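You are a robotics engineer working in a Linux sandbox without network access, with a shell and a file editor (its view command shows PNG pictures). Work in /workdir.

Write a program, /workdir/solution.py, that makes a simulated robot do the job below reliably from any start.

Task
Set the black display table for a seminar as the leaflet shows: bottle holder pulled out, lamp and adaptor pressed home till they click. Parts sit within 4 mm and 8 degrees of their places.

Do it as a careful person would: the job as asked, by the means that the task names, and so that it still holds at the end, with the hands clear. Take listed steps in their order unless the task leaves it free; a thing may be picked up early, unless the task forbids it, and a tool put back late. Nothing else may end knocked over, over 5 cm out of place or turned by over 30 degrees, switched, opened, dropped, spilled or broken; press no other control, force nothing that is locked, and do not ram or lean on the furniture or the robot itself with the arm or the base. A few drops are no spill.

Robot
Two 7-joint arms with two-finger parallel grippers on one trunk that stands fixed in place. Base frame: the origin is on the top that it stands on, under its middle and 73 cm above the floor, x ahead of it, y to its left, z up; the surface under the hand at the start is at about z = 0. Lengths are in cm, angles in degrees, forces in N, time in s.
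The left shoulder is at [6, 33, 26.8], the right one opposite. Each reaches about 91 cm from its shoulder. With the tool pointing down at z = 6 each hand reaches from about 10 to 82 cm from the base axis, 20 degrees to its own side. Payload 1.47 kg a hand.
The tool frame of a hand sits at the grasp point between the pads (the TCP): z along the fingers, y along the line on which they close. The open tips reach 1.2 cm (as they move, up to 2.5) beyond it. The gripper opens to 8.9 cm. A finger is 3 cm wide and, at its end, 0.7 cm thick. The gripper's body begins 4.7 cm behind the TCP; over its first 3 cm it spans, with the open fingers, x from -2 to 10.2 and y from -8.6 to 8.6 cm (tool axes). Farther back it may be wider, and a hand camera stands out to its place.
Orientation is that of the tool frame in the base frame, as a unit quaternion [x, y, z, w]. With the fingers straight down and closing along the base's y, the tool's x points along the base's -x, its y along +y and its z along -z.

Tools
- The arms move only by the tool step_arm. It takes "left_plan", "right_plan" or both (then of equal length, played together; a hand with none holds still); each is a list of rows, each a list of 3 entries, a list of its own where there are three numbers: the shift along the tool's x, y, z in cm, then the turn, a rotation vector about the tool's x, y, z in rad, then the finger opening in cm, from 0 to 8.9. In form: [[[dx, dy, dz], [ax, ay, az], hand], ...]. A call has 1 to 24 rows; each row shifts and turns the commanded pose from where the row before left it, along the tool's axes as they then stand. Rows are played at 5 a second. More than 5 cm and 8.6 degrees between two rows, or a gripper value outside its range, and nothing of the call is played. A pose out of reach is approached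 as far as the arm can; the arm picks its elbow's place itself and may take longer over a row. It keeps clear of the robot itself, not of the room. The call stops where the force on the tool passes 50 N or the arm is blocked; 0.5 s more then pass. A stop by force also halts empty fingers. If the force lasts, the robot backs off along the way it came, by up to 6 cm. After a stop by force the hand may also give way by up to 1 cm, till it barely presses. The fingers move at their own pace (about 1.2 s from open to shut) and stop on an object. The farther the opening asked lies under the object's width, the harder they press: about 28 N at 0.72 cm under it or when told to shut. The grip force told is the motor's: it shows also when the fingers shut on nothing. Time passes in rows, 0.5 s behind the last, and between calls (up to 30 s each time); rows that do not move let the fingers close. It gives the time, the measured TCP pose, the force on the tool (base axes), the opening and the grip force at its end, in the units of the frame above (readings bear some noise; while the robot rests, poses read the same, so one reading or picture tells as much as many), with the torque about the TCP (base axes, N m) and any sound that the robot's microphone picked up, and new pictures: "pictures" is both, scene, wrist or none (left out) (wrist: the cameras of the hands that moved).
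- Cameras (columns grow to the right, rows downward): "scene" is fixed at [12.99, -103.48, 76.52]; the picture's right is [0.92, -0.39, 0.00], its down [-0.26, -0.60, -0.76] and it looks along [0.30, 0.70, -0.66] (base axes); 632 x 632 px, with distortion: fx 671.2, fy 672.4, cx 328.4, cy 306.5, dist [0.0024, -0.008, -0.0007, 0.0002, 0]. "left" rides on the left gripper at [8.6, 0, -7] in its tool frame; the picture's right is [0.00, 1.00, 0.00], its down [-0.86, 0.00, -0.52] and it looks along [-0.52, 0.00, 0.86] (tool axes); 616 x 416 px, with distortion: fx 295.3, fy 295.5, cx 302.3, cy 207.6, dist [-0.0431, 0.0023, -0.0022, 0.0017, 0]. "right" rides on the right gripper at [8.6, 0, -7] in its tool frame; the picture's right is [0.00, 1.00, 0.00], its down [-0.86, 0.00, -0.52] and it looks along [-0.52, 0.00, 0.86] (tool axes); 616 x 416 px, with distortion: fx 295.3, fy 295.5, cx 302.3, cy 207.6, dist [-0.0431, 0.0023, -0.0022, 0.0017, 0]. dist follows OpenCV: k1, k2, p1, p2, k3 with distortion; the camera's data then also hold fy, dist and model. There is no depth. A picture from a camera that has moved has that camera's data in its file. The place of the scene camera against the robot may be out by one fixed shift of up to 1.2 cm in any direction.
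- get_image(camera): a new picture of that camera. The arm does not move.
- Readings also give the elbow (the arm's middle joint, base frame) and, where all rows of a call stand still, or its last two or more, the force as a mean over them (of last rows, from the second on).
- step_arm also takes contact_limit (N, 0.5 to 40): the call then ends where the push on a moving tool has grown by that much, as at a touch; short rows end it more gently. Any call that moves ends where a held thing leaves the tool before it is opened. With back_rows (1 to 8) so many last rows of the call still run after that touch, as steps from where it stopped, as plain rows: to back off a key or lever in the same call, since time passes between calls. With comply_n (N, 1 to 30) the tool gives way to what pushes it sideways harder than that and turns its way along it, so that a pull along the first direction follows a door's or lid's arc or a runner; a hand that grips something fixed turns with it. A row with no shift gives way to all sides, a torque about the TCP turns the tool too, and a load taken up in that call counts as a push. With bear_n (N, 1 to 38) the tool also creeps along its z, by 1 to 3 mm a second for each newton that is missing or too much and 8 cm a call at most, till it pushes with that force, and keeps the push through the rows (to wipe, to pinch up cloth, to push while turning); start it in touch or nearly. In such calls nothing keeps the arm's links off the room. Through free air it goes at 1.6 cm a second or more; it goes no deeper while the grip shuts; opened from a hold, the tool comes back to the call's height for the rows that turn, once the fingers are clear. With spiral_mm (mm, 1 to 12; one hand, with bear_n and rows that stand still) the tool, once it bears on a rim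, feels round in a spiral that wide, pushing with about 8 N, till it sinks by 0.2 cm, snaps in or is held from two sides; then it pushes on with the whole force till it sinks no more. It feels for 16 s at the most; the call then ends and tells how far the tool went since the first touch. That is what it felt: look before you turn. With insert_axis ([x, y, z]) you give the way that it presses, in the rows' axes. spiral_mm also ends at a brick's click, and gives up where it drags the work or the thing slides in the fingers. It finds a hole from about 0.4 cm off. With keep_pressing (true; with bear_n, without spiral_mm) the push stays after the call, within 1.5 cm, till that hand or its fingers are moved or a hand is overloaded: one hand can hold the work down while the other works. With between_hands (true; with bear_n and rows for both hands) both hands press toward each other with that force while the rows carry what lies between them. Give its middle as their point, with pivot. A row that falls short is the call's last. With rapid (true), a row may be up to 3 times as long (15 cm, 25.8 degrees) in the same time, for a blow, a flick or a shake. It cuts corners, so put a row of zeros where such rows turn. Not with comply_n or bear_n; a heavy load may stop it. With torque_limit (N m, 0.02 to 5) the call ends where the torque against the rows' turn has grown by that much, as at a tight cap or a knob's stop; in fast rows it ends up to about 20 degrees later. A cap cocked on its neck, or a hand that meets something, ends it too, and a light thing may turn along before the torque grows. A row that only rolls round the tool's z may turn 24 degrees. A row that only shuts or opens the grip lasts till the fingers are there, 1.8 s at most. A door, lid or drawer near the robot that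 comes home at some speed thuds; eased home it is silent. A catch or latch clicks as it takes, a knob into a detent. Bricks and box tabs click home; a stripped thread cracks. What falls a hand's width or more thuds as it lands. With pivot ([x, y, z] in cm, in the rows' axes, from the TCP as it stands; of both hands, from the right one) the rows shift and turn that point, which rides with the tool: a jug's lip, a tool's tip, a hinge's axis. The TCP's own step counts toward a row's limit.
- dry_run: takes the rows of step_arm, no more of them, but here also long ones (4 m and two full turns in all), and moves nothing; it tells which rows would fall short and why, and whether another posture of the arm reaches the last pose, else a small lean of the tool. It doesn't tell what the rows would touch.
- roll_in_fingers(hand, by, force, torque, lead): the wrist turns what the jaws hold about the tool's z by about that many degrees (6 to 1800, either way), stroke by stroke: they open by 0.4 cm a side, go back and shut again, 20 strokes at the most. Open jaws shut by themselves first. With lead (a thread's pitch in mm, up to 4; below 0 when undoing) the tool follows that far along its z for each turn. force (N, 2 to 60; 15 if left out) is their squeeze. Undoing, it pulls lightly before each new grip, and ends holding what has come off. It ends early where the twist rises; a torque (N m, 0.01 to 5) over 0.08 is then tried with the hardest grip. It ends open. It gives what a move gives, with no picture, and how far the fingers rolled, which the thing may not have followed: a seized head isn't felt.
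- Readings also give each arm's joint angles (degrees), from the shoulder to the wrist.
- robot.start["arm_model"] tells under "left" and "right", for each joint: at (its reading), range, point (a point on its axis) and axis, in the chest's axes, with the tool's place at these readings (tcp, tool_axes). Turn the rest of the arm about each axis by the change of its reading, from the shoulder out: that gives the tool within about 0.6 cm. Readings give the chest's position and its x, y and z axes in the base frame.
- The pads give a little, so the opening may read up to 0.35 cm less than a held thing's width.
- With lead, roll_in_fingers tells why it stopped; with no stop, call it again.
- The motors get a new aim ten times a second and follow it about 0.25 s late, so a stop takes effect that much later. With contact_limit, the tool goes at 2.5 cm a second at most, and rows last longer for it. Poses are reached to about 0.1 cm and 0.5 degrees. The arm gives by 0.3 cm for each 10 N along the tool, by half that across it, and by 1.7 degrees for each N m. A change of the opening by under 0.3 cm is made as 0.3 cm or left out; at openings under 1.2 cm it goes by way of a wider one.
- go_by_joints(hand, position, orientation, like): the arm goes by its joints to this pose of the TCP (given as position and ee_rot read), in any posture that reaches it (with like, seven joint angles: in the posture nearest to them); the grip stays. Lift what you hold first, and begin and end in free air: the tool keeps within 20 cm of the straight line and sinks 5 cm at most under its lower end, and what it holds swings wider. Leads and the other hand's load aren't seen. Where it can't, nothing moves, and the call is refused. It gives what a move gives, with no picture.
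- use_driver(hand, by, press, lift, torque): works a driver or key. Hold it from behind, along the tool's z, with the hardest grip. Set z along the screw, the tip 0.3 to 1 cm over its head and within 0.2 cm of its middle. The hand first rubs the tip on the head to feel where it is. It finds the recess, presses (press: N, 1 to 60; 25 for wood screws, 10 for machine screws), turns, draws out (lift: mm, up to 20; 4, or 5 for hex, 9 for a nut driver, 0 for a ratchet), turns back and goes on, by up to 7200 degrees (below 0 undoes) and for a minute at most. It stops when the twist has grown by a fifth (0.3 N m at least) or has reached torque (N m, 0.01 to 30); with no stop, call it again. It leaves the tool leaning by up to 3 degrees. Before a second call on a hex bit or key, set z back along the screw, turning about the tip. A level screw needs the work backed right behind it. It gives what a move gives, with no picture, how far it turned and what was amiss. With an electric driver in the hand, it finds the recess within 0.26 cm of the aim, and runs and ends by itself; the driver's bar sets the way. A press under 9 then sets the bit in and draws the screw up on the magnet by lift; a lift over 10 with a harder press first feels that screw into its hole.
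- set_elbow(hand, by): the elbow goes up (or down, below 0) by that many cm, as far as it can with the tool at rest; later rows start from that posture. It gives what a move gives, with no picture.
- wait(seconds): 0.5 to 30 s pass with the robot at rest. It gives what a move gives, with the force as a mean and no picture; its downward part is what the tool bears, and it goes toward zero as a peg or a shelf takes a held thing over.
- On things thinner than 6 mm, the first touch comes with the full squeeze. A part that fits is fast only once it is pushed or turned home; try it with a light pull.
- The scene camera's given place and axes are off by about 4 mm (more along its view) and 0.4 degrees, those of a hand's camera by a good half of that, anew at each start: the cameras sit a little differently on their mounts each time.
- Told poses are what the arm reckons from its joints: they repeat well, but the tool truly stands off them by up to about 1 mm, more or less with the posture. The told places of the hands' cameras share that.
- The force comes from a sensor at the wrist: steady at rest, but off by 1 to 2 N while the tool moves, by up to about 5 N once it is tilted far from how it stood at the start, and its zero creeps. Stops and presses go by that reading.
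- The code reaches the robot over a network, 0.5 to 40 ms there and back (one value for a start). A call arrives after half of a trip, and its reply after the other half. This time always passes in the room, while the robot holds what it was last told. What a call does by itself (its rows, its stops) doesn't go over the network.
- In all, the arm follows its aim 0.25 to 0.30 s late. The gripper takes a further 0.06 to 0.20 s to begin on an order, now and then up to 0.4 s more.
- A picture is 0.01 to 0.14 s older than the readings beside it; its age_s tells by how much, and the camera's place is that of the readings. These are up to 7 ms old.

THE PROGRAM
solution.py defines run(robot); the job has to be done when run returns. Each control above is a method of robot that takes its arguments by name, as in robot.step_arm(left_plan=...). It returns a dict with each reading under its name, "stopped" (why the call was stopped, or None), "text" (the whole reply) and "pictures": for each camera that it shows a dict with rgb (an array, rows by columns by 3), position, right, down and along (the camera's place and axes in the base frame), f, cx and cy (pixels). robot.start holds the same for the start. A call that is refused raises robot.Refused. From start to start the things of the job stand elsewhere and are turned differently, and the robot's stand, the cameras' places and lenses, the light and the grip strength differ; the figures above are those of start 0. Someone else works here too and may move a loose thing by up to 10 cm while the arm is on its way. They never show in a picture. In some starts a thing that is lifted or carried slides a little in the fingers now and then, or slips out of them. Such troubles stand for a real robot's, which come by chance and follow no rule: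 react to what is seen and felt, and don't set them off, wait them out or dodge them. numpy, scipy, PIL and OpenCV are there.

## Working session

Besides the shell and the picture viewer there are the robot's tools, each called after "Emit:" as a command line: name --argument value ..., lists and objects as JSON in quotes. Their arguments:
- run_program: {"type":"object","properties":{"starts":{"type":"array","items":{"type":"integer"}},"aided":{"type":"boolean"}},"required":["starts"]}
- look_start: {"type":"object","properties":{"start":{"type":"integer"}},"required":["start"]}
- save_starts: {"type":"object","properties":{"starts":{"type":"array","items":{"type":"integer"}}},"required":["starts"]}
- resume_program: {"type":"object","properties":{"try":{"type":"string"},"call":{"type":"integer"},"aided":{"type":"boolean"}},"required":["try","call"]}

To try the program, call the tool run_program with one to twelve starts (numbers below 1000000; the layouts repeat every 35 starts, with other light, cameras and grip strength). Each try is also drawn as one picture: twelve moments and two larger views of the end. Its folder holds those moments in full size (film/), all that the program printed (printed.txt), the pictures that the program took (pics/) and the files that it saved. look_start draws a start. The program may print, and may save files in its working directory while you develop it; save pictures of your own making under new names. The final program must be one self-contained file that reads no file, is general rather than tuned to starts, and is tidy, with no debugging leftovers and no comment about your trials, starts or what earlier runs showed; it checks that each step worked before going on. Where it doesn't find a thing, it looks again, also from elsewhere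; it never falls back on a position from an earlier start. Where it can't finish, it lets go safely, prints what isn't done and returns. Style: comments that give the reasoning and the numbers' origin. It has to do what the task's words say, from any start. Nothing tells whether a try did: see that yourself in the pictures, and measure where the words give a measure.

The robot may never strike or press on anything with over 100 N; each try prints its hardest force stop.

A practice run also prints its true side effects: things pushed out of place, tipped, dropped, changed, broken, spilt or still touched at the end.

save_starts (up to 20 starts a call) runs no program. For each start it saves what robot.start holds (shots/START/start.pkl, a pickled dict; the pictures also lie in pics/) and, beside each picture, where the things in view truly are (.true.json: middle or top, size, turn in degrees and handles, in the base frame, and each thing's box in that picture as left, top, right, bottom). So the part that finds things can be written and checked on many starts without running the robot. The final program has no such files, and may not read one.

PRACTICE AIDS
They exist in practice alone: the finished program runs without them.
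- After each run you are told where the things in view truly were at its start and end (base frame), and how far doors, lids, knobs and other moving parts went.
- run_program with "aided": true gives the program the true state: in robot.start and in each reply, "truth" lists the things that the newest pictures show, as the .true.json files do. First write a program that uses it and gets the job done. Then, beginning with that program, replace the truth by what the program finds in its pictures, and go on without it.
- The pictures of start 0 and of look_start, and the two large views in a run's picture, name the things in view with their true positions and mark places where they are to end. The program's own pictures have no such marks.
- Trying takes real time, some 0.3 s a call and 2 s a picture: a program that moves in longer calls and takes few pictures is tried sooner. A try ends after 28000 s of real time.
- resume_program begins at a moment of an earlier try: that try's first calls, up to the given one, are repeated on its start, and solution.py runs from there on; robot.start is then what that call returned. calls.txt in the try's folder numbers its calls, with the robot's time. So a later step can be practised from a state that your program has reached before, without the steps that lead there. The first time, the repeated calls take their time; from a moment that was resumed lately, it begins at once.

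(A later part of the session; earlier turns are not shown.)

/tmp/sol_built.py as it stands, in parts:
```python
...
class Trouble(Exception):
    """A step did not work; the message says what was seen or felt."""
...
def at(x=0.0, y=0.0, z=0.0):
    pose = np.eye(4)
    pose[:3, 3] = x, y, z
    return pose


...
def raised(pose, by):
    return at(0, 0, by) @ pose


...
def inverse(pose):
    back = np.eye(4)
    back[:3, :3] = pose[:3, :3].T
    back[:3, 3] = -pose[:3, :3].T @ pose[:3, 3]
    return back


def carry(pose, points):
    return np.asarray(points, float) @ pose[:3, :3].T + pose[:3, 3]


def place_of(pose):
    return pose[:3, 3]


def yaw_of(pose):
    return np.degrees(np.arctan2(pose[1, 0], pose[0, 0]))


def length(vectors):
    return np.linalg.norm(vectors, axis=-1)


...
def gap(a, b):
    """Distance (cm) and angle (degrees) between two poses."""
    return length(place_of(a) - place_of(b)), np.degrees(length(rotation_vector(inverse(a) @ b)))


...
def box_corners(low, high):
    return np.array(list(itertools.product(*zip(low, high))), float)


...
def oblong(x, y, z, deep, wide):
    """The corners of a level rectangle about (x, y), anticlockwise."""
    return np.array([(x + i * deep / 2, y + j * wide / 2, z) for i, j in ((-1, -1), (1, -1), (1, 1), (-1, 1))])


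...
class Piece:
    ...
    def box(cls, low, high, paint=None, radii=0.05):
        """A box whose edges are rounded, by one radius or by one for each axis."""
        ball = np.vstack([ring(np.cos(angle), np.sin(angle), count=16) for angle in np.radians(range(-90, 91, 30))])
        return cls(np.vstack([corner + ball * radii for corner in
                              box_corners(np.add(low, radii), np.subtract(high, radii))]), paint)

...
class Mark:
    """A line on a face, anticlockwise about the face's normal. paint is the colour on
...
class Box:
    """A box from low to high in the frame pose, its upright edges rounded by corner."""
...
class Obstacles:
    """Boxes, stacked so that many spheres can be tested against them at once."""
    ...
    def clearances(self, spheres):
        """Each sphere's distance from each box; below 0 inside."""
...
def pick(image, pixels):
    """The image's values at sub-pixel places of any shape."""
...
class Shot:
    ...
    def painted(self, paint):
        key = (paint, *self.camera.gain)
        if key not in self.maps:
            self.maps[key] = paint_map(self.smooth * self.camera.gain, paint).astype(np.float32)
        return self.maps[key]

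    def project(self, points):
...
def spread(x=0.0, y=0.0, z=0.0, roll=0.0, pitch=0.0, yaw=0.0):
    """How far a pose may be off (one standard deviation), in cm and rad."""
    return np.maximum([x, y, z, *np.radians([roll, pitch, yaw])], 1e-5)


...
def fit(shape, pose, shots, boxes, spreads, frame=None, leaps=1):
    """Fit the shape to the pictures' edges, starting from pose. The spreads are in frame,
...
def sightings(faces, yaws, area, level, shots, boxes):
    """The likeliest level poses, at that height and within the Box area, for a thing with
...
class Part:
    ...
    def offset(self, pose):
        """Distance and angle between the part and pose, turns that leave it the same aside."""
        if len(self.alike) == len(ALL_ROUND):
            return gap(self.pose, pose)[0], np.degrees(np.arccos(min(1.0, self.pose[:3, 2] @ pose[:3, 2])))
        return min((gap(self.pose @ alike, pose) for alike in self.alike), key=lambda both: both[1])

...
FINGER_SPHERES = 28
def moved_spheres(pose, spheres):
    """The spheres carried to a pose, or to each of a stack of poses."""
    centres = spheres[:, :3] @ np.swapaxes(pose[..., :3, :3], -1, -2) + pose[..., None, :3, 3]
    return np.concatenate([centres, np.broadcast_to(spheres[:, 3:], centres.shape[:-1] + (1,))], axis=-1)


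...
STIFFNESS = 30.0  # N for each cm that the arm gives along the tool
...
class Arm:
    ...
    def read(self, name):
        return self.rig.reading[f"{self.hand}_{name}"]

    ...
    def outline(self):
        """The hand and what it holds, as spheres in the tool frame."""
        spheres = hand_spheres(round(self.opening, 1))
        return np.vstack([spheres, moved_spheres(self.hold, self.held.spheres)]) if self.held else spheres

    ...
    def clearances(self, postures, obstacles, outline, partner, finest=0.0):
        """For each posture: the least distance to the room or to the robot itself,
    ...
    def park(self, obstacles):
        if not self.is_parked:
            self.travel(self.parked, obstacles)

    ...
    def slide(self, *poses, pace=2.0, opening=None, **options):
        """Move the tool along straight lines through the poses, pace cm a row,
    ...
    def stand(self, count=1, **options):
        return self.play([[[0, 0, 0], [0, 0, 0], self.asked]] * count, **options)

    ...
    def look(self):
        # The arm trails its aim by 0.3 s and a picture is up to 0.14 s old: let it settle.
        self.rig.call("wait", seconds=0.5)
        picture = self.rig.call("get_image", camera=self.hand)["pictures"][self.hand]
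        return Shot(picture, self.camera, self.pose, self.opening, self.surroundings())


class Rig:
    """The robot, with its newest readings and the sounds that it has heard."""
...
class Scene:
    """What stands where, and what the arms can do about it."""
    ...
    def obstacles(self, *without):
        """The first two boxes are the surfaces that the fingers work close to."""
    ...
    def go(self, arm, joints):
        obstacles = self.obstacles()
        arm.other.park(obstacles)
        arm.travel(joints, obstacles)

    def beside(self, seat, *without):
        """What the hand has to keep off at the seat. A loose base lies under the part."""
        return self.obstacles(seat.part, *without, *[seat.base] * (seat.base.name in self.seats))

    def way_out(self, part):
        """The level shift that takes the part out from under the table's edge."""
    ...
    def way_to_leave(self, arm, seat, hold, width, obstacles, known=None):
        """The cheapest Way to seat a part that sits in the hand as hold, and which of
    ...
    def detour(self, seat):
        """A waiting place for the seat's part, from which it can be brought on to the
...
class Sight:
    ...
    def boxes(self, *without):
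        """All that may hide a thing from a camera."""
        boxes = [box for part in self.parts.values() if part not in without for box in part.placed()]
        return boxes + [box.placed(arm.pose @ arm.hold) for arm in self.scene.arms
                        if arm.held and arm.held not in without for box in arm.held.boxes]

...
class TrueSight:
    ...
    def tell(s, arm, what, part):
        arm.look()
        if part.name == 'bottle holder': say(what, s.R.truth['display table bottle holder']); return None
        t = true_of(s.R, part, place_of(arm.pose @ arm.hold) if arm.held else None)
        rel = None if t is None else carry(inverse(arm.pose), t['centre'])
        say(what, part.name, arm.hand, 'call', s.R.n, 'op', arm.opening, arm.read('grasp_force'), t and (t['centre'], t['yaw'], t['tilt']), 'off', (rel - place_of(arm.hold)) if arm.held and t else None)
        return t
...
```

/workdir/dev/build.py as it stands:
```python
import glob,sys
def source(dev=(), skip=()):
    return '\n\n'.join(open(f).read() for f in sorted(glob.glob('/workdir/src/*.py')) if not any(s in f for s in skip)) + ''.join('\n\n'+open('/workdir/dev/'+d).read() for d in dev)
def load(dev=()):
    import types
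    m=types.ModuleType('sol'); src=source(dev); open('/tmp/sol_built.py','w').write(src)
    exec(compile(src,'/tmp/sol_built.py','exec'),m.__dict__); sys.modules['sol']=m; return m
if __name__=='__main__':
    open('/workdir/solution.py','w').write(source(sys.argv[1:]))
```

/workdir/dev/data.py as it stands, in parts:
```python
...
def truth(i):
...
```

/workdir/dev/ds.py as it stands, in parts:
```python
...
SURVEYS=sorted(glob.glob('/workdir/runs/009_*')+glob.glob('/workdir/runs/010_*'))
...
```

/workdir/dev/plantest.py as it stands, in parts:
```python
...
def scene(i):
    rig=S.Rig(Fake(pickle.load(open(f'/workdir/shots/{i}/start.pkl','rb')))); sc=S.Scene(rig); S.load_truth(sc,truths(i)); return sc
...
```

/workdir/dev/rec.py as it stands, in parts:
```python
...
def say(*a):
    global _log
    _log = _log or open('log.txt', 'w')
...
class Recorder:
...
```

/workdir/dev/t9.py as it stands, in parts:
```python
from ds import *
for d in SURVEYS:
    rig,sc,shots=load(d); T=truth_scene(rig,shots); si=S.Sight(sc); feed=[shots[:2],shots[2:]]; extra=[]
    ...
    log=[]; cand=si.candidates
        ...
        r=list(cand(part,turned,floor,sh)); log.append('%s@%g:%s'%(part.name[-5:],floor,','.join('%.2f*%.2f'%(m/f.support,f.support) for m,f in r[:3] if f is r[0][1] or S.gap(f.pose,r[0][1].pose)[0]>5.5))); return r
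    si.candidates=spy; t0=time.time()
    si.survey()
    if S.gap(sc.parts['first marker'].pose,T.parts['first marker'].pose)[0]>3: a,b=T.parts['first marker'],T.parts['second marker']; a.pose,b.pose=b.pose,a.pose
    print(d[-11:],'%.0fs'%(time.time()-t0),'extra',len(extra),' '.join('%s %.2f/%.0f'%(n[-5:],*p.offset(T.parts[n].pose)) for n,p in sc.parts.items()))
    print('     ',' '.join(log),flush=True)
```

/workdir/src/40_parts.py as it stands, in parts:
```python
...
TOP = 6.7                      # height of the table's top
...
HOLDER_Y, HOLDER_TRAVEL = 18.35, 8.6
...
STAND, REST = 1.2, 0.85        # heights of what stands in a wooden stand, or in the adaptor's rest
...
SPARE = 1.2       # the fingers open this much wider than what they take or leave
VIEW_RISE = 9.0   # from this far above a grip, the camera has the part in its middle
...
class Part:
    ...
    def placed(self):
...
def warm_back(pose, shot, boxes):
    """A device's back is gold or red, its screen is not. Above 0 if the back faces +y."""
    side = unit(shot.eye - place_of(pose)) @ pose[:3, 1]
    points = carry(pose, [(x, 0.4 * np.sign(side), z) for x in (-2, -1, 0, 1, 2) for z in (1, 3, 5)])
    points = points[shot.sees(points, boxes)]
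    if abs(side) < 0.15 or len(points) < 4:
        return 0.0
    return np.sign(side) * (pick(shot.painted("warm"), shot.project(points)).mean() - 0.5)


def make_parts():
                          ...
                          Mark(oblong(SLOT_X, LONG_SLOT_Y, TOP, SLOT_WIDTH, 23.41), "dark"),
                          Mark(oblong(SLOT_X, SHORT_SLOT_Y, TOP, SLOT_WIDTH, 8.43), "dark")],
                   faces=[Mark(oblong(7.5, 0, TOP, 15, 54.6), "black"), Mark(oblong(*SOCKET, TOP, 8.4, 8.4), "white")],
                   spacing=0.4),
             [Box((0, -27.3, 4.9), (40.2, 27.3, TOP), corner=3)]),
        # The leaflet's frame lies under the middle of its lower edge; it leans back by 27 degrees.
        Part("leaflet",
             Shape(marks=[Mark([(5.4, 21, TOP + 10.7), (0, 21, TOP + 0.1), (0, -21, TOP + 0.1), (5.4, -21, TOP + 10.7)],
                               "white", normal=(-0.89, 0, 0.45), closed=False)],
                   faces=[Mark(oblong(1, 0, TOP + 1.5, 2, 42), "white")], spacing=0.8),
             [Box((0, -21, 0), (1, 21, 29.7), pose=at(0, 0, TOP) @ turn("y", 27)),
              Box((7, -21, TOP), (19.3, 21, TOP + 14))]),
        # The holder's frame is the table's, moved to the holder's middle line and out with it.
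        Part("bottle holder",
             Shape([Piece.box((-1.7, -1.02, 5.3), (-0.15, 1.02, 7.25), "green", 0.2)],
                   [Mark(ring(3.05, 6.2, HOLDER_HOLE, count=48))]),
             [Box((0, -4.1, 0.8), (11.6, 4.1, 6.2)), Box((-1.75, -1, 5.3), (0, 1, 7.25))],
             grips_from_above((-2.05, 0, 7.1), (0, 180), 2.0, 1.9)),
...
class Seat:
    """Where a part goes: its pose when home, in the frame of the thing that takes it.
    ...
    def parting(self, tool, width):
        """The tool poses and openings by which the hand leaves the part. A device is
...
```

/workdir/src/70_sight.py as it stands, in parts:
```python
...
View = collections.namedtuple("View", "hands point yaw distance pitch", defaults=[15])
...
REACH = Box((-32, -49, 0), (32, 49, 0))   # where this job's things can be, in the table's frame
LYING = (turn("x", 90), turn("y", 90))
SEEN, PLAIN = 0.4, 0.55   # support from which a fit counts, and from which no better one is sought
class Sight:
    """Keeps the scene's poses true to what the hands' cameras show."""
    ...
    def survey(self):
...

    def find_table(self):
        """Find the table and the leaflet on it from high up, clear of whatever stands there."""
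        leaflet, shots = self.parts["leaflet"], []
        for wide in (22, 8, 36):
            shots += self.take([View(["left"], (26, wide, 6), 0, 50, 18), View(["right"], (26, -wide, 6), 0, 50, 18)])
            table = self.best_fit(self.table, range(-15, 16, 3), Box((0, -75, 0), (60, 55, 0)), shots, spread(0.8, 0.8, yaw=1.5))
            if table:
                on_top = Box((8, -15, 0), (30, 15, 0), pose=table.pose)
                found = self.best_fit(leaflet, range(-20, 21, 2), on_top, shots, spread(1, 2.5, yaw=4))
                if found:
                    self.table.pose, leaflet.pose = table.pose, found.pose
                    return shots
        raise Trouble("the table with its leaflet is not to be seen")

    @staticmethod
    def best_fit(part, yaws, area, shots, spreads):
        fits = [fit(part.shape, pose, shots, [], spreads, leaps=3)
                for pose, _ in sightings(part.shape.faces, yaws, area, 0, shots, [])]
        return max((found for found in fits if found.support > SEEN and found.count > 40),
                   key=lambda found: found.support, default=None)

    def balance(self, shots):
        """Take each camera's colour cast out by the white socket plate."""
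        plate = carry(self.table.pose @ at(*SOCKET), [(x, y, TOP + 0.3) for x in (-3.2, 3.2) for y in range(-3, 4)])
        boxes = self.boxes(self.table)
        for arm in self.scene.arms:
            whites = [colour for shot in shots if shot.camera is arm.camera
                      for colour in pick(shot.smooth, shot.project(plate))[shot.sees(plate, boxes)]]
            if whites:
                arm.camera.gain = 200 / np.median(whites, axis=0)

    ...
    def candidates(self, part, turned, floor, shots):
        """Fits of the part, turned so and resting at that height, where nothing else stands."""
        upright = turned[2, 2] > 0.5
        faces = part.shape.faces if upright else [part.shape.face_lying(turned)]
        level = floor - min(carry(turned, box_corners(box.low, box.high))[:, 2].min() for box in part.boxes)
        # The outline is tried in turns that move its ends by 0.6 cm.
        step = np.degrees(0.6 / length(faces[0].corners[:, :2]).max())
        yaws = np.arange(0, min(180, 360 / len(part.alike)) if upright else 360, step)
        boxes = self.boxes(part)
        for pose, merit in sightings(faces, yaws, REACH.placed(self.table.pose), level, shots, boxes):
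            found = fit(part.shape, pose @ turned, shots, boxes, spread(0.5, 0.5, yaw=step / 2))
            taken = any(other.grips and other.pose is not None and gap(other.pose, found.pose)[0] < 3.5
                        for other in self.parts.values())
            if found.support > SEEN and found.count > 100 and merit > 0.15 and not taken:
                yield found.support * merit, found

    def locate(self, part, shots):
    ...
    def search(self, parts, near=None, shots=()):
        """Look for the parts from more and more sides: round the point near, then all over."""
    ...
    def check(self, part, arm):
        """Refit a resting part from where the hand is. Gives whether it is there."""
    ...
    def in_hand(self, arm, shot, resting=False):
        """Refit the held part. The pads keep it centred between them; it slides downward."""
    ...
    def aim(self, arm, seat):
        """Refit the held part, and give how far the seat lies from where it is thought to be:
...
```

```bash
cd /workdir/dev && export OMP_NUM_THREADS=1 OPENBLAS_NUM_THREADS=1 && python3 - <<'E'
s=open('t9.py').read()
s=s.replace("*p.offset(T.parts[n].pose))","*(p.offset(T.parts[n].pose) if p.pose is not None else (99,99)))")
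s=s.replace("si.candidates=spy;","""te=si.tell_ends
    def spy2(part): log.append('%s tell %s'%(part.name[-4:],np.array([v for s in part.shots if (v:=part.tell(part.pose,s,si.boxes(part)))]))); te(part)
    si.tell_ends=spy2; si.candidates=spy;""").replace("for d in SURVEYS:","for d in SURVEYS[int(sys.argv[1])::2]:")
open('t9.py','w').write(s)
E
python3 t9.py 0 > /tmp/o0 & python3 t9.py 1 > /tmp/o1; wait; cat /tmp/o0 /tmp/o1
```

```text
/009_start0 19s extra 4 table 0.08/0 aflet 0.14/0 older 0.08/0 board 0.16/180 block 0.15/90  rest 0.06/0 block 0.03/1 arker 0.04/0 arker 0.04/0 aptor 0.08/0  post 0.10/3  head 0.13/0 ottle 0.05/0 ablet 0.33/0 phone 0.10/0
      ablet@1.2:0.49*0.77 phone@1.2:0.41*0.99 ottle@0:0.69*0.73 arker@1.2:0.55*0.73,0.54*0.65 arker@1.2:0.54*0.71  post@1.2:0.53*0.57 block@0:0.60*0.70  head@0:0.83*0.86 aptor@0:0.64*0.79  rest@0:0.66*0.72,0.35*0.41 head tell [-0.48 -0.32 -0.37] blet tell [-0.17 -0.18 -0.17] hone tell [-0.5 -0.5]
010_start35 26s extra 4 table 0.08/0 aflet 0.06/0 older 0.07/0 board 99.00/99 block 0.12/90  rest 0.07/0 block 0.06/1 arker 0.08/0 arker 0.10/0 aptor 0.10/3  post 25.02/96  head 0.06/0 ottle 0.08/0 ablet 0.29/0 phone 0.04/0
      ablet@1.2:0.48*0.81 phone@1.2:0.41*1.00 ottle@0:0.69*0.68 arker@1.2:0.56*0.72,0.54*0.70 arker@1.2:0.54*0.72  post@1.2:0.54*0.52  post@0:0.32*0.51,0.32*0.45  post@6.7:0.51*0.93,0.51*0.86,0.51*0.91 block@0:0.62*0.67  head@0:0.81*0.76 aptor@0:0.64*0.65  rest@0:0.57*0.70,0.40*0.46,0.36*0.41 head tell [-0.49 -0.27 -0.27] blet tell [-0.17 -0.2  -0.17] hone tell [-0.49 -0.5 ]
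010_start37 20s extra 4 table 0.07/0 aflet 0.10/0 older 0.07/0 board 0.21/180 block 0.09/90  rest 0.11/0 block 0.05/1 arker 0.10/0 arker 0.06/0 aptor 0.05/2  post 0.11/3  head 0.12/0 ottle 0.15/0 ablet 0.22/0 phone 0.05/0
      ablet@1.2:0.50*0.75 phone@1.2:0.41*0.98 ottle@0:0.69*0.68 arker@1.2:0.65*0.75,0.63*0.71 arker@1.2:0.63*0.71  post@1.2:0.81*0.64,0.41*0.61 block@0:0.65*0.78  head@0:0.82*0.87 aptor@0:0.64*0.56  rest@0:0.65*0.71,0.40*0.46 head tell [0.58 0.89] blet tell [0.3  0.17 0.17] hone tell [0.5 0.5 0.5]
010_start39 22s extra 8 table 0.11/0 aflet 9.56/0 older 0.08/0 board 0.11/180 block 0.10/90  rest 0.11/0 block 0.11/1 arker 0.07/0 arker 0.07/0 aptor 0.11/1  post 0.10/0  head 0.08/0 ottle 0.07/0 ablet 0.22/0 phone 0.15/0
      ablet@1.2:0.50*0.71 phone@1.2:0.41*0.98 ottle@0:0.71*0.94 arker@1.2:0.64*0.78,0.61*0.67 arker@1.2:0.61*0.70  post@1.2:0.71*0.83 block@0:0.58*0.69  head@0:0.82*0.86 aptor@0:0.65*0.70  rest@0:0.60*0.74,0.44*0.45,0.38*0.55 head tell [-0.08  0.06] blet tell [0.32 0.2  0.18] hone tell [0.5 0.5 0.5 0.5]
010_start41 22s extra 0 table 0.06/0 aflet 0.12/0 older 0.07/0 board 0.21/180 block 0.19/90  rest 0.06/0 block 0.02/0 arker 0.07/0 arker 0.03/0 aptor 0.09/2  post 0.06/3  head 0.12/0 ottle 0.09/0 ablet 0.31/0 phone 0.15/1
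      ablet@1.2:0.50*0.74,0.50*0.41 phone@1.2:0.43*0.98 ottle@0:0.73*0.83 arker@1.2:0.60*0.71,0.48*0.65 arker@1.2:0.48*0.64  post@1.2:0.54*0.74,0.41*0.55 block@0:0.70*0.79  head@0:0.81*0.80 aptor@0:0.64*0.70  rest@0:0.57*0.71,0.41*0.56,0.39*0.65 head tell [-0.84 -0.55 -0.46 -0.55 -0.59] blet tell [0.29 0.18 0.15 0.25] hone tell [0.5 0.5 0.5 0.5]
010_start43 23s extra 4 table 0.11/0 aflet 0.19/0 older 0.12/0 board 0.15/179 block 0.22/90  rest 0.06/0 block 0.11/1 arker 0.08/0 arker 0.12/0 aptor 0.15/0  post 0.07/0  head 0.08/0 ottle 0.11/0 ablet 0.36/0 phone 0.20/1
      ablet@1.2:0.51*0.47,0.45*0.79 phone@1.2:0.39*0.97 ottle@0:0.72*0.83 arker@1.2:0.62*0.72,0.58*0.70 arker@1.2:0.58*0.76  post@1.2:0.61*0.78 block@0:0.59*0.69  head@0:0.82*0.90 aptor@0:0.68*0.73  rest@0:0.60*0.75,0.43*0.56 head tell [0.63] blet tell [0.48 0.17 0.17] hone tell [0.5 0.5 0.5]
010_start45 22s extra 8 table 0.13/0 aflet 0.12/0 older 0.11/0 board 0.16/180 block 0.14/90  rest 0.09/0 block 0.01/1 arker 0.02/0 arker 0.05/0 aptor 0.07/1  post 0.11/1  head 0.11/0 ottle 0.07/0 ablet 0.29/0 phone 0.08/1
      ablet@1.2:0.65*0.94 phone@1.2:0.40*0.97 ottle@0:0.69*0.77 arker@1.2:0.63*0.74,0.62*0.73 arker@1.2:0.62*0.72  post@1.2:0.77*0.64 block@0:0.69*0.72  head@0:0.84*0.83 aptor@0:0.62*0.73  rest@0:0.60*0.75 head tell [-0.09 -0.03] blet tell [ 0.5  -0.42 -0.21 -0.17 -0.2  -0.04] hone tell [-0.5  -0.49 -0.5 ]
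/009_start8 21s extra 4 table 0.06/0 aflet 0.10/0 older 0.04/0 board 0.16/180 block 0.15/90  rest 0.06/0 block 0.04/0 arker 0.03/0 arker 0.07/0 aptor 0.13/2  post 0.05/0  head 0.07/0 ottle 0.09/0 ablet 0.28/0 phone 0.11/0
      ablet@1.2:0.48*0.75 phone@1.2:0.39*0.97 ottle@0:0.73*0.76 arker@1.2:0.57*0.71,0.48*0.66 arker@1.2:0.48*0.79  post@1.2:0.59*0.70,0.41*0.82 block@0:0.62*0.62  head@0:0.84*0.89 aptor@0:0.65*0.70  rest@0:0.70*0.72 head tell [0.58 0.62] blet tell [ 0.43  0.17  0.17 -0.5 ] hone tell [0.5  0.49 0.5 ]
010_start36 20s extra 4 table 0.10/0 aflet 7.44/0 older 0.07/0 board 0.11/180 block 0.13/90  rest 0.12/0 block 0.12/0 arker 0.13/0 arker 0.14/0 aptor 0.09/2  post 0.09/1  head 0.20/0 ottle 0.09/0 ablet 0.28/0 phone 0.10/1
      ablet@1.2:0.42*0.76 phone@1.2:0.44*0.98 ottle@0:0.72*0.69 arker@1.2:0.61*0.71,0.56*0.65 arker@1.2:0.56*0.71  post@1.2:0.67*0.63 block@0:0.63*0.71  head@0:0.81*0.80 aptor@0:0.66*0.56  rest@0:0.55*0.71 head tell [-0.53 -0.49 -0.33] blet tell [-0.17 -0.18 -0.17 -0.18] hone tell [-0.5  -0.48 -0.5 ]
010_start38 20s extra 8 table 0.10/0 aflet 0.15/0 older 0.10/0 board 0.08/180 block 0.18/90  rest 0.07/0 block 0.07/0 arker 0.12/0 arker 0.18/0 aptor 0.12/2  post 0.14/2  head 0.14/180 ottle 0.09/0 ablet 0.32/0 phone 0.13/1
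      ablet@1.2:0.54*0.81 phone@1.2:0.41*1.00 ottle@0:0.74*0.84 arker@1.2:0.62*0.73,0.57*0.65 arker@1.2:0.57*0.74  post@1.2:0.63*0.66 block@0:0.67*0.76  head@0:0.78*0.90 aptor@0:0.55*0.57  rest@0:0.55*0.65 head tell [] blet tell [0.17 0.18 0.17 0.17] hone tell [0.48 0.5  0.5  0.49]
010_start40 23s extra 4 table 0.05/0 aflet 0.14/0 older 0.07/0 board 0.14/180 block 0.05/90  rest 0.09/0 block 0.04/1 arker 0.08/0 arker 0.08/0 aptor 0.12/2  post 0.07/2  head 0.08/1 ottle 0.05/0 ablet 0.24/0 phone 0.06/0
      ablet@1.2:0.53*0.86,0.46*0.47 phone@1.2:0.40*0.98 ottle@0:0.71*0.75 arker@1.2:0.61*0.70,0.53*0.58 arker@1.2:0.53*0.71  post@1.2:0.61*0.69,0.47*0.54 block@0:0.65*0.75  head@0:0.83*0.86 aptor@0:0.56*0.59  rest@0:0.56*0.80,0.40*0.47 head tell [-0.57 -0.65] blet tell [-0.46 -0.18 -0.17  0.27] hone tell [-0.49 -0.5  -0.49]
010_start42 22s extra 4 table 0.15/0 aflet 0.16/0 older 0.15/0 board 0.21/180 block 0.20/90  rest 0.12/1 block 0.10/0 arker 0.04/0 arker 0.08/0 aptor 0.07/1  post 0.06/1  head 0.22/0 ottle 0.07/0 ablet 0.30/0 phone 0.21/1
      ablet@1.2:0.56*0.90 phone@1.2:0.45*0.94 ottle@0:0.75*0.88 arker@1.2:0.66*0.74,0.62*0.70 arker@1.2:0.62*0.70  post@1.2:0.64*0.60 block@0:0.72*0.75  head@0:0.80*0.80 aptor@0:0.66*0.81  rest@0:0.63*0.74 head tell [-0.34 -0.68 -0.61 -0.69 -0.48] blet tell [ 0.5  -0.2  -0.17 -0.25] hone tell [-0.5 -0.5 -0.5]
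010_start44 23s extra 4 table 0.10/0 aflet 0.06/0 older 0.07/0 board 0.07/180 block 0.24/90  rest 0.12/1 block 0.01/0 arker 0.12/0 arker 0.05/0 aptor 0.07/1  post 0.14/1  head 0.20/0 ottle 0.09/0 ablet 0.23/0 phone 0.40/7
      ablet@1.2:0.47*0.74 phone@1.2:0.41*0.91 ottle@0:0.55*0.68 arker@1.2:0.62*0.69,0.59*0.70 arker@1.2:0.59*0.76  post@1.2:0.70*0.62 block@0:0.71*0.74  head@0:0.82*0.87 aptor@0:0.64*0.61  rest@0:0.52*0.69,0.37*0.45 head tell [-0.71 -0.64] blet tell [-0.17 -0.17 -0.17] hone tell [-0.5  -0.5  -0.47 -0.5 ]
010_start46 21s extra 4 table 0.16/0 aflet 0.11/0 older 0.19/0 board 0.11/180 block 0.19/91  rest 0.13/0 block 0.13/0 arker 0.20/0 arker 0.21/0 aptor 0.14/2  post 0.20/4  head 0.17/0 ottle 0.17/0 ablet 0.45/1 phone 0.11/1
      ablet@1.2:0.57*0.89 phone@1.2:0.42*0.97 ottle@0:0.70*0.94 arker@1.2:0.60*0.74,0.47*0.62 arker@1.2:0.47*0.64  post@1.2:0.63*0.63,0.46*0.72,0.46*0.60 block@0:0.57*0.66  head@0:0.80*0.84 aptor@0:0.67*0.65  rest@0:0.59*0.66 head tell [-0.18 -0.48] blet tell [-0.06  0.42  0.23  0.17  0.27  0.22] hone tell [0.5  0.48 0.5  0.5 ]
```

```bash
cd /workdir && python3 - <<'E'
s=open('src/70_sight.py').read()
a=s.index('    def find_table'); b=s.index('    def balance')
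s=s[:a]+'''    def find_table(self):
        """Find the table and the leaflet on it from high up, clear of whatever stands there."""
        def best_fit(part, poses, spreads):
            fits = [fit(part.shape, pose, shots, [], spreads, leaps=3) for pose in poses]
            return max((found for found in fits if found.support > SEEN and found.count > 40),
                       key=lambda found: found.support, default=None)

        leaflet, shots = self.parts["leaflet"], []
        for wide in (22, 8, 36):
            shots += self.take([View(["left"], (26, wide, 6), 0, 50, 18), View(["right"], (26, -wide, 6), 0, 50, 18)])
            seen = sightings(self.table.shape.faces, range(-15, 16, 3), Box((0, -75, 0), (60, 55, 0)), 0, shots, [])
            table = best_fit(self.table, [pose for pose, _ in seen], spread(0.8, 0.8, yaw=1.5))
            # The leaflet stands somewhere behind the socket.
            sheet = table and best_fit(leaflet, [table.pose @ at(x, y) for x in (16, 19, 22) for y in range(-9, 10, 3)],
                                       spread(1, 1.5, yaw=5))
            if sheet:
                self.table.pose, leaflet.pose = table.pose, sheet.pose
                return shots
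        raise Trouble("the table with its leaflet is not to be seen")

'''+s[b:]
s=s.replace('''        boxes = self.boxes(part)
        for pose, merit''','''        boxes = self.boxes(part)
        others = Obstacles(self.boxes(part, *(self.parts[name] for name in STANDS)))
        for pose, merit''')
s=s.replace('''            taken = any(other.grips and other.pose is not None and gap(other.pose, found.pose)[0] < 3.5
                        for other in self.parts.values())
            if found.support > SEEN and found.count > 100 and merit > 0.15 and not taken:
                yield found.support * merit, found
''','''            free = part.name in STANDS or others.clearances(moved_spheres(found.pose, part.spheres)).min() > -0.4
            if found.support > SEEN and found.count > 100 and merit > 0.25 and free:
                yield found.support * merit * (1 if upright else 0.8), found
''')
s=s.replace('''LYING = (''','''STANDS = ("marker board", "device block", "adaptor rest")
LYING = (''')
open('src/70_sight.py','w').write(s)
s=open('src/40_parts.py').read()
s=s.replace('''closed=False)],
                   faces=[Mark(oblong(1, 0, TOP + 1.5, 2, 42), "white")], spacing=0.8),''','''closed=False)], spacing=0.8),''')
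s=s.replace('''(pick(shot.painted("warm"), shot.project(points)).mean() - 0.5)''','''(np.median(pick(shot.painted("warm"), shot.project(points))) - 0.5)''')
open('src/40_parts.py','w').write(s)
E
cat > src/80_job.py <<'E'
# ---------------------------------------------------------------------------
# The job
# ---------------------------------------------------------------------------

TOUCH = 3.0    # N: a little over the 2 N by which the force reading is off while the tool moves
PUSH = 35.0    # N: push fits take 24 N at the most, and the robot stops at 50 N
TIGHT = 4.0    # a Plan that costs more than this is worth a look for a better one
TRIES = 5


class Job:
    def __init__(self, robot):
        self.rig = Rig(robot)
        self.scene = Scene(self.rig)
        self.sight = Sight(self.scene)
        self.holder = self.scene.parts["bottle holder"]
        self.origin = None   # the Seat from which the held part was taken
        self.lost = None     # a part that is to be sought, and near what point

    def lose(self, part, point, why):
        self.lost, part.pose = (part, point), None
        raise Trouble(f"the {part.name} {why}")

    # -- Taking a part ------------------------------------------------------

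    def take(self, seat, rough=False):
        """Pick up the seat's part, and give the arm that holds it."""
        part = seat.part
        for _ in range(TRIES):
            plan = self.scene.plan(seat, rough)
            if plan is None:
                raise Trouble(f"no hand gets at the {part.name}")
            if self.close_in(plan, part):
                self.clamp(plan.arm, part, plan.grip)
                self.lift(plan.arm)
                return plan.arm
        raise Trouble(f"the {part.name} was elsewhere each time the hand came")

    def close_in(self, plan, part):
        """Bring the fingers just over the part, looking from above and again from there.
        If it is a little off the place that the plan was made for, give False."""
        arm, grip, planned = plan.arm, plan.grip, part.pose
        arm.grip(grip.width + SPARE)
        self.scene.go(arm, plan.joints)
        above = arm.pose
        top = max(carry(box.pose, box_corners(box.low, box.high))[:, 2].max() for box in part.placed())
        tips = moved_spheres(planned @ grip.tool, arm.outline())[:FINGER_SPHERES, 2].min()
        for _ in range(2):
            seen = self.sight.check(part, arm)
            distance, angle = part.offset(planned)
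            if not seen or distance > 0.6 or angle > 8:
                arm.slide(above)
                if not seen:
                    self.lose(part, place_of(planned), "is no longer where it was")
                return False
            arm.slide(raised(part.pose @ grip.tool, top + 1.2 - tips), pace=1)
        return True

    def clamp(self, arm, part, grip):
        over = arm.pose
        if arm.slide(part.pose @ grip.tool, pace=0.4, contact_limit=TOUCH + 1):
            arm.slide(raised(over, 5), pace=1)
            self.lose(part, place_of(part.pose), "was in the way of the fingers")
        arm.grip(0)
        if abs(arm.opening - grip.width) > 0.45:
            felt = arm.opening
            arm.grip(grip.width + SPARE)
            arm.slide(over, raised(over, 5), pace=1)
            self.lose(part, place_of(part.pose), f"was not gripped: the fingers shut to {felt:.1f} cm")
        # The pads turn and centre the part between them; along them it stays where it was seen.
        x, _, z = place_of(inverse(arm.pose) @ part.pose) - place_of(inverse(grip.tool))
        arm.held, arm.hold, arm.width = part, at(x, 0, z) @ inverse(grip.tool), arm.opening

    def lift(self, arm):
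        part = arm.held
        shift = self.scene.way_out(part)
        self.origin = Seat(part, self.scene.table, inverse(self.scene.table.pose) @ at(*shift) @ part.pose,
                           2.4 if STAND in part.floors else 0.0)
        self.sight.in_hand(arm, arm.look(), resting=True)
        part.pose, out = None, at(*shift) @ raised(arm.pose, 0.3)
        arm.slide(out, raised(out, VIEW_RISE), pace=1)
        self.still_held(arm)

    def still_held(self, arm):
        if arm.opening < arm.width - 0.4:
            part, arm.held = arm.held, None
            self.lose(part, place_of(arm.pose @ arm.hold), "slipped out of the fingers")

    # -- Putting it in its place --------------------------------------------

    def put(self, arm, seat):
        found = self.scene.way_to_leave(arm, seat, arm.hold, arm.width, self.scene.beside(seat))
        if found is None:
            raise Trouble(f"the {arm.hand} hand does not get the {seat.part.name} to its place")
        way, alike = found
        self.scene.go(arm, way.joints)
        above = arm.pose
        for _ in range(3):
            if self.insert(arm, seat, alike):
                self.release(arm, seat)
                return
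            arm.slide(raised(arm.pose, above[2, 3] - arm.pose[2, 3]), pace=0.5)
        raise Trouble(f"the {seat.part.name} did not go home")

    def insert(self, arm, seat, alike):
        """One go at bringing the held part home. Gives whether it got there."""
        def lower(rise, pace, force):
            arm.slide(at(*shift) @ raised(seat.pose, rise) @ alike @ inverse(arm.hold), pace=pace, contact_limit=force)
            self.still_held(arm)

        def short():
            return (arm.pose @ arm.hold)[2, 3] - seat.pose[2, 3]

        self.still_held(arm)
        for rise in (1.0, 0.4):
            shift = self.sight.aim(arm, seat)
            lower(seat.depth + rise, 0.4, TOUCH + 1)
        free, clicks = arm.force, self.rig.clicks
        lower(-0.5, 0.25, TOUCH)
        if short() > 0.3:
            # It may be home all the same, having slid down in the fingers.
            self.sight.in_hand(arm, arm.look())
        if short() > 0.3:
            lower(-0.5, 0.2, 2 * TOUCH)
        if seat.depth and short() > seat.depth - 0.6:
            arm.stand(2, bear_n=8, spiral_mm=5, insert_axis=(-arm.pose[2, :3]).tolist())
        if seat.clicks and short() < seat.depth - 0.25:
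            self.press(arm, free, clicks)
        home = self.rig.clicks > clicks if seat.clicks else short() < 0.3
        self.ease(arm, free)
        return home

    def press(self, arm, free, clicks):
        """Push straight down, 6 N harder each time, till it clicks and bears 20 N."""
        for _ in range(20):
            if (arm.force - free)[2] > (20 if self.rig.clicks > clicks else PUSH):
                break
            arm.slide(raised(arm.pose, -6 / STIFFNESS))

    @staticmethod
    def ease(arm, free):
        """Take the push off, so that the hand does not lunge when the fingers open."""
        for _ in range(3):
            push = (arm.force - free)[2]
            if push > 2:
                arm.slide(raised(arm.pose, (push - 1) / STIFFNESS), pace=0.3)

    def release(self, arm, seat):
        part, arm.held = arm.held, None
        part.pose = at(*(place_of(arm.pose @ arm.hold) - place_of(seat.pose)) * [1, 1, 0]) @ seat.rest
        (_, opening), *onward = seat.parting(arm.pose, arm.width)
        arm.grip(opening)
        for number, (pose, opening) in enumerate(onward, 1):
            arm.slide(pose, pace=1.5 if number == len(onward) else 0.3, opening=opening)
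        if not self.sight.check(part, arm):
            self.lose(part, place_of(seat.pose), "did not stay where it was put")

    # -- The steps ----------------------------------------------------------

    def make_room(self, planner):
        """The planner's plan. If the tall bottle spoils that, it is put aside first."""
        plan, bottle = planner(), self.scene.seats["bottle"]
        if plan is None or plan.cost > TIGHT:
            without = planner(ignoring=[bottle.part])
            if without and (plan is None or without.cost < plan.cost - 2) and (stop := self.scene.detour(bottle)):
                self.put(self.take(stop[1]), stop[1])
                plan = planner()
        return plan

    def install(self, seat):
        plan = self.make_room(functools.partial(self.scene.plan, seat))
        if plan is None or plan.cost > 2 * TIGHT:
            stop = self.scene.detour(seat)
            if stop and (plan is None or stop[0] < plan.cost - 2):
                self.put(self.take(stop[1], rough=True), stop[1])
        self.put(self.take(seat), seat)

    def pull_holder(self):
        holder, table = self.holder, self.scene.table
        plan = self.make_room(self.scene.plan_pull)
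        if plan is None:
            raise Trouble("no hand gets at the bottle holder's knob")
        arm = plan.arm
        arm.grip(plan.grip.width + SPARE)
        self.scene.go(arm, plan.joints)
        self.sight.check(holder, arm)
        arm.slide(raised(holder.pose @ plan.grip.tool, 3), pace=1)
        self.clamp(arm, holder, plan.grip)
        arm.held, free = None, arm.force
        arm.slide(table.pose @ at(-HOLDER_TRAVEL - 0.5, HOLDER_Y) @ inverse(arm.hold), pace=0.4, contact_limit=12)
        out = min(HOLDER_TRAVEL, -carry(inverse(table.pose), place_of(arm.pose @ arm.hold))[0])
        holder.pose = table.pose @ at(-out, HOLDER_Y)
        arm.slide(at(*(arm.force - free) / (2 * STIFFNESS)) @ arm.pose, pace=0.3)
        arm.grip(plan.grip.width + SPARE)
        arm.slide(raised(arm.pose, VIEW_RISE), pace=1.5)
        self.sight.check(holder, arm)

    def start(self):
        """Draw both hands up and back, as one may begin close to the leaflet, and look round."""
        for arm in self.scene.arms:
            x, _, z = place_of(arm.pose)
            arm.slide(at(min(30 - x, 0), 0, max(38 - z, 0)) @ arm.pose, pace=3)
        self.sight.survey()

    def recover(self):
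        """After a trouble: put back what is held, and find what is lost."""
        for arm in self.scene.arms:
            if arm.held:
                self.still_held(arm)
                self.put(arm, self.origin)
        if self.lost:
            self.sight.search([self.lost[0]], self.lost[1])
            self.lost = None

    def attempt(self, step):
        for _ in range(TRIES):
            try:
                self.recover()
                step()
                return True
            except Trouble as trouble:
                print(f"Trouble: {trouble}")
        return False

    def run(self):
        steps = [("look round", self.start)]
        for name, seat in self.scene.seats.items():
            if seat.base is self.holder:
                steps.append(("pull the bottle holder out", self.pull_holder))
            steps.append((f"put the {name} in its place", functools.partial(self.install, seat)))
        while steps and self.attempt(steps[0][1]):
            steps.pop(0)
        for arm in self.scene.arms:
            arm.park(self.scene.obstacles())
        for name, _ in steps:
            print(f"Not done: {name}")


def run(robot):
    Job(robot).run()
E
cat > dev/spy.py <<'E'
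# ---- development only: logging against the truth (never fed back into the program)
import traceback as _tb
NAMES = {'pen block':'pen block','adaptor':'mains adaptor','lamp post':'lamp post','lamp head':'lamp head','bottle':'small bottle','tablet':'display tablet','phone':'phone',
  'first marker':'board marker','second marker':'board marker','adaptor rest':'adaptor rest'}
_R = None; _fits = []
def _err(name, pose, frame=None):
    ts = [t for t in _R.last if t['name'] == NAMES.get(name)] or [t for t in _R.all[::-1] if t['name'] == NAMES.get(name)][:2 if 'marker' in name else 1]
    if not ts or pose is None: return ''
    t = min(ts, key=lambda t: length(np.array(t['centre']) - place_of(pose)))
    d = place_of(pose) - t['centre']
    if frame is not None: d = d @ frame[:3, :3]
    dy = (yaw_of(pose) - t['yaw'] + 45) % 90 - 45 if name not in ('bottle', 'first marker', 'second marker') else 0
    return 'err %s yaw %.1f tilt %s' % (np.round(d, 2).tolist(), dy, t['tilt'])
def _wrap(cls, name, after=None, before=None):
    f = getattr(cls, name) if cls else globals()[name]
    def g(*a, **k):
        if before: before(*a, **k)
        r = f(*a, **k)
        if after: after(r, *a, **k)
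        return r
    setattr(cls, name, g) if cls else globals().__setitem__(name, g)
_notes = []
def _note(kind, part, arm, **k):
    _notes.append(dict(kind=kind, part=part.name, n=_R.n, hand=arm.hand, held=arm.held and arm.held.name, hold=None if arm.hold is None else arm.hold.copy(),
        poses={n: None if p.pose is None else p.pose.copy() for n, p in _job.scene.parts.items()}, cams={a.hand: (a.camera.error, a.camera.gain) for a in _job.scene.arms}, **k))
_wrap(None, 'fit', lambda r, *a, **k: _fits.append(r))
_sup = lambda i=-1: '%.2f/%d' % _fits[i][1:]
_wrap(Sight, 'check', lambda r, s, part, arm: say(' ', _R.n, 'check', part.name, r, _sup(), _err(part.name, part.pose) or place_of(inverse(s.table.pose) @ part.pose)), lambda s, part, arm: _note('check', part, arm))
_wrap(Sight, 'in_hand', lambda r, s, arm, shot, resting=False: say(' ', _R.n, 'rest' if resting else 'hand', _sup(), 'moved', place_of(arm.hold) - place_of(_notes[-1]['hold']), 'ang', gap(arm.hold, _notes[-1]['hold'])[1], _err(arm.held.name, arm.pose @ arm.hold, arm.pose)), lambda s, arm, shot, resting=False: _note('rest' if resting else 'hand', arm.held, arm))
_wrap(Sight, 'aim', lambda r, s, arm, seat: say('      shift', r, _sup()))
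_wrap(Sight, 'locate', lambda r, s, part, shots: say(' ', _R.n, 'locate', part.name, len(shots), r and (np.round(place_of(inverse(s.table.pose) @ part.pose), 1).tolist(), 'up %.1f' % part.pose[2, 2]), _err(part.name, part.pose)))
_wrap(Sight, 'tell_ends', lambda r, s, part: say(' ', _R.n, 'ends', part.name, yaw_of(part.pose), _R.truth.get(NAMES[part.name], {}).get('yaw')))
_wrap(Job, 'install', None, lambda s, seat: say('==', seat.part.name, _R.n, s.rig.reading.get('clock'), 'cpu', _time.process_time()))
_wrap(Job, 'pull_holder', None, lambda s: say('== pull', _R.n))
_wrap(Job, 'close_in', None, lambda s, plan, part: say('  plan', part.name, plan.arm.hand, plan.cost, 'width', plan.grip.width, 'tilt', np.degrees(np.arccos(-(part.pose @ plan.grip.tool)[2, 2]))))
_wrap(Job, 'insert', lambda r, s, arm, seat, alike: say(' ', _R.n, 'insert', r, 'off', place_of(arm.pose @ arm.hold) - place_of(seat.pose)))
_wrap(Arm, 'play', lambda r, arm, rows, **o: 'spiral_mm' in o and say('      SPIRAL', place_of(arm.pose)))
def print(*a): say('!!', _R.n, *a); _b.print(*a)
def run(robot):
    global _R, _job
    _R = Recorder(robot); _job = Job(_R)
    try: _job.run()
    except Exception: say(_tb.format_exc()); raise
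    finally: _pickle.dump(_notes, open('notes.pkl', 'wb')); say('END', _job.rig.reading.get('clock'), 'cpu', _time.process_time())
E
cd dev; export OMP_NUM_THREADS=1 OPENBLAS_NUM_THREADS=1; python3 t9.py 0 > /tmp/o0 & python3 t9.py 1 > /tmp/o1; wait; cat /tmp/o0 /tmp/o1 | grep -v '^  ' | cut -c1-240; cd ..; python3 dev/build.py rec.py spy.py
```

```text
/009_start0 19s extra 0 table 0.08/0 aflet 0.14/0 older 0.08/0 board 0.16/180 block 0.15/90  rest 0.06/0 block 0.03/1 arker 0.04/0 arker 0.04/0 aptor 0.08/0  post 0.10/3  head 0.13/0 ottle 0.05/0 ablet 0.33/0 phone 0.10/0
010_start35 31s extra 0 table 0.08/0 aflet 0.06/0 older 0.07/0 board 0.08/180 block 0.12/90  rest 0.07/0 block 0.06/1 arker 0.08/0 arker 0.10/0 aptor 0.10/3  post 0.18/2  head 0.06/0 ottle 0.08/0 ablet 0.29/0 phone 0.04/0
010_start37 21s extra 0 table 0.07/0 aflet 0.10/0 older 0.07/0 board 0.21/180 block 0.09/90  rest 0.11/0 block 0.05/1 arker 0.10/0 arker 0.06/0 aptor 0.05/2  post 0.11/3  head 0.12/0 ottle 0.15/0 ablet 0.22/0 phone 0.05/0
010_start39 23s extra 4 table 0.11/0 aflet 0.04/0 older 0.08/0 board 0.11/180 block 0.10/90  rest 0.11/0 block 0.11/1 arker 0.07/0 arker 0.07/0 aptor 0.11/1  post 0.10/0  head 0.08/0 ottle 0.07/0 ablet 0.22/0 phone 0.15/0
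010_start41 23s extra 0 table 0.06/0 aflet 0.12/0 older 0.07/0 board 0.21/180 block 0.19/90  rest 0.06/0 block 0.02/0 arker 0.07/0 arker 0.03/0 aptor 0.09/2  post 0.06/3  head 0.12/0 ottle 0.09/0 ablet 0.31/0 phone 0.15/1
010_start43 23s extra 4 table 0.11/0 aflet 0.19/0 older 0.12/0 board 0.15/179 block 0.22/90  rest 0.06/0 block 0.11/1 arker 0.08/0 arker 0.12/0 aptor 0.15/0  post 0.07/0  head 0.08/0 ottle 0.11/0 ablet 0.36/0 phone 0.20/1
010_start45 23s extra 4 table 0.13/0 aflet 0.12/0 older 0.11/0 board 0.16/180 block 0.14/90  rest 0.09/0 block 0.01/1 arker 0.02/0 arker 0.05/0 aptor 0.07/1  post 0.11/1  head 0.11/0 ottle 0.07/0 ablet 0.29/0 phone 0.08/1
/009_start8 21s extra 0 table 0.06/0 aflet 0.10/0 older 0.04/0 board 0.16/180 block 0.15/90  rest 0.06/0 block 0.04/0 arker 0.03/0 arker 0.07/0 aptor 0.13/2  post 0.05/0  head 0.07/0 ottle 0.09/0 ablet 0.28/0 phone 0.11/0
010_start36 21s extra 0 table 0.10/0 aflet 0.05/0 older 0.07/0 board 0.11/180 block 0.13/90  rest 0.12/0 block 0.12/0 arker 0.13/0 arker 0.14/0 aptor 0.09/2  post 0.09/1  head 0.20/0 ottle 0.09/0 ablet 0.28/0 phone 0.10/1
010_start38 20s extra 4 table 0.10/0 aflet 0.15/0 older 0.10/0 board 0.08/180 block 0.18/90  rest 0.07/0 block 0.07/0 arker 0.12/0 arker 0.18/0 aptor 0.12/2  post 0.14/2  head 0.14/180 ottle 0.09/0 ablet 0.32/0 phone 0.13/1
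010_start40 22s extra 0 table 0.05/0 aflet 0.14/0 older 0.07/0 board 0.14/180 block 0.05/90  rest 0.09/0 block 0.04/1 arker 0.08/0 arker 0.08/0 aptor 0.12/2  post 0.07/2  head 0.08/1 ottle 0.05/0 ablet 0.24/0 phone 0.06/0
010_start42 23s extra 0 table 0.15/0 aflet 0.16/0 older 0.15/0 board 0.21/180 block 0.20/90  rest 0.12/1 block 0.10/0 arker 0.04/0 arker 0.08/0 aptor 0.07/1  post 0.06/1  head 0.22/0 ottle 0.07/0 ablet 0.30/0 phone 0.21/1
010_start44 22s extra 0 table 0.10/0 aflet 0.06/0 older 0.07/0 board 0.07/180 block 0.24/90  rest 0.12/1 block 0.01/0 arker 0.12/0 arker 0.05/0 aptor 0.07/1  post 0.14/1  head 0.20/0 ottle 0.09/0 ablet 0.23/0 phone 0.40/7
010_start46 22s extra 4 table 0.16/0 aflet 0.11/0 older 0.19/0 board 0.11/180 block 0.19/91  rest 0.13/0 block 0.13/0 arker 0.20/0 arker 0.21/0 aptor 0.14/2  post 0.20/4  head 0.17/0 ottle 0.17/0 ablet 0.45/1 phone 0.11/1
```

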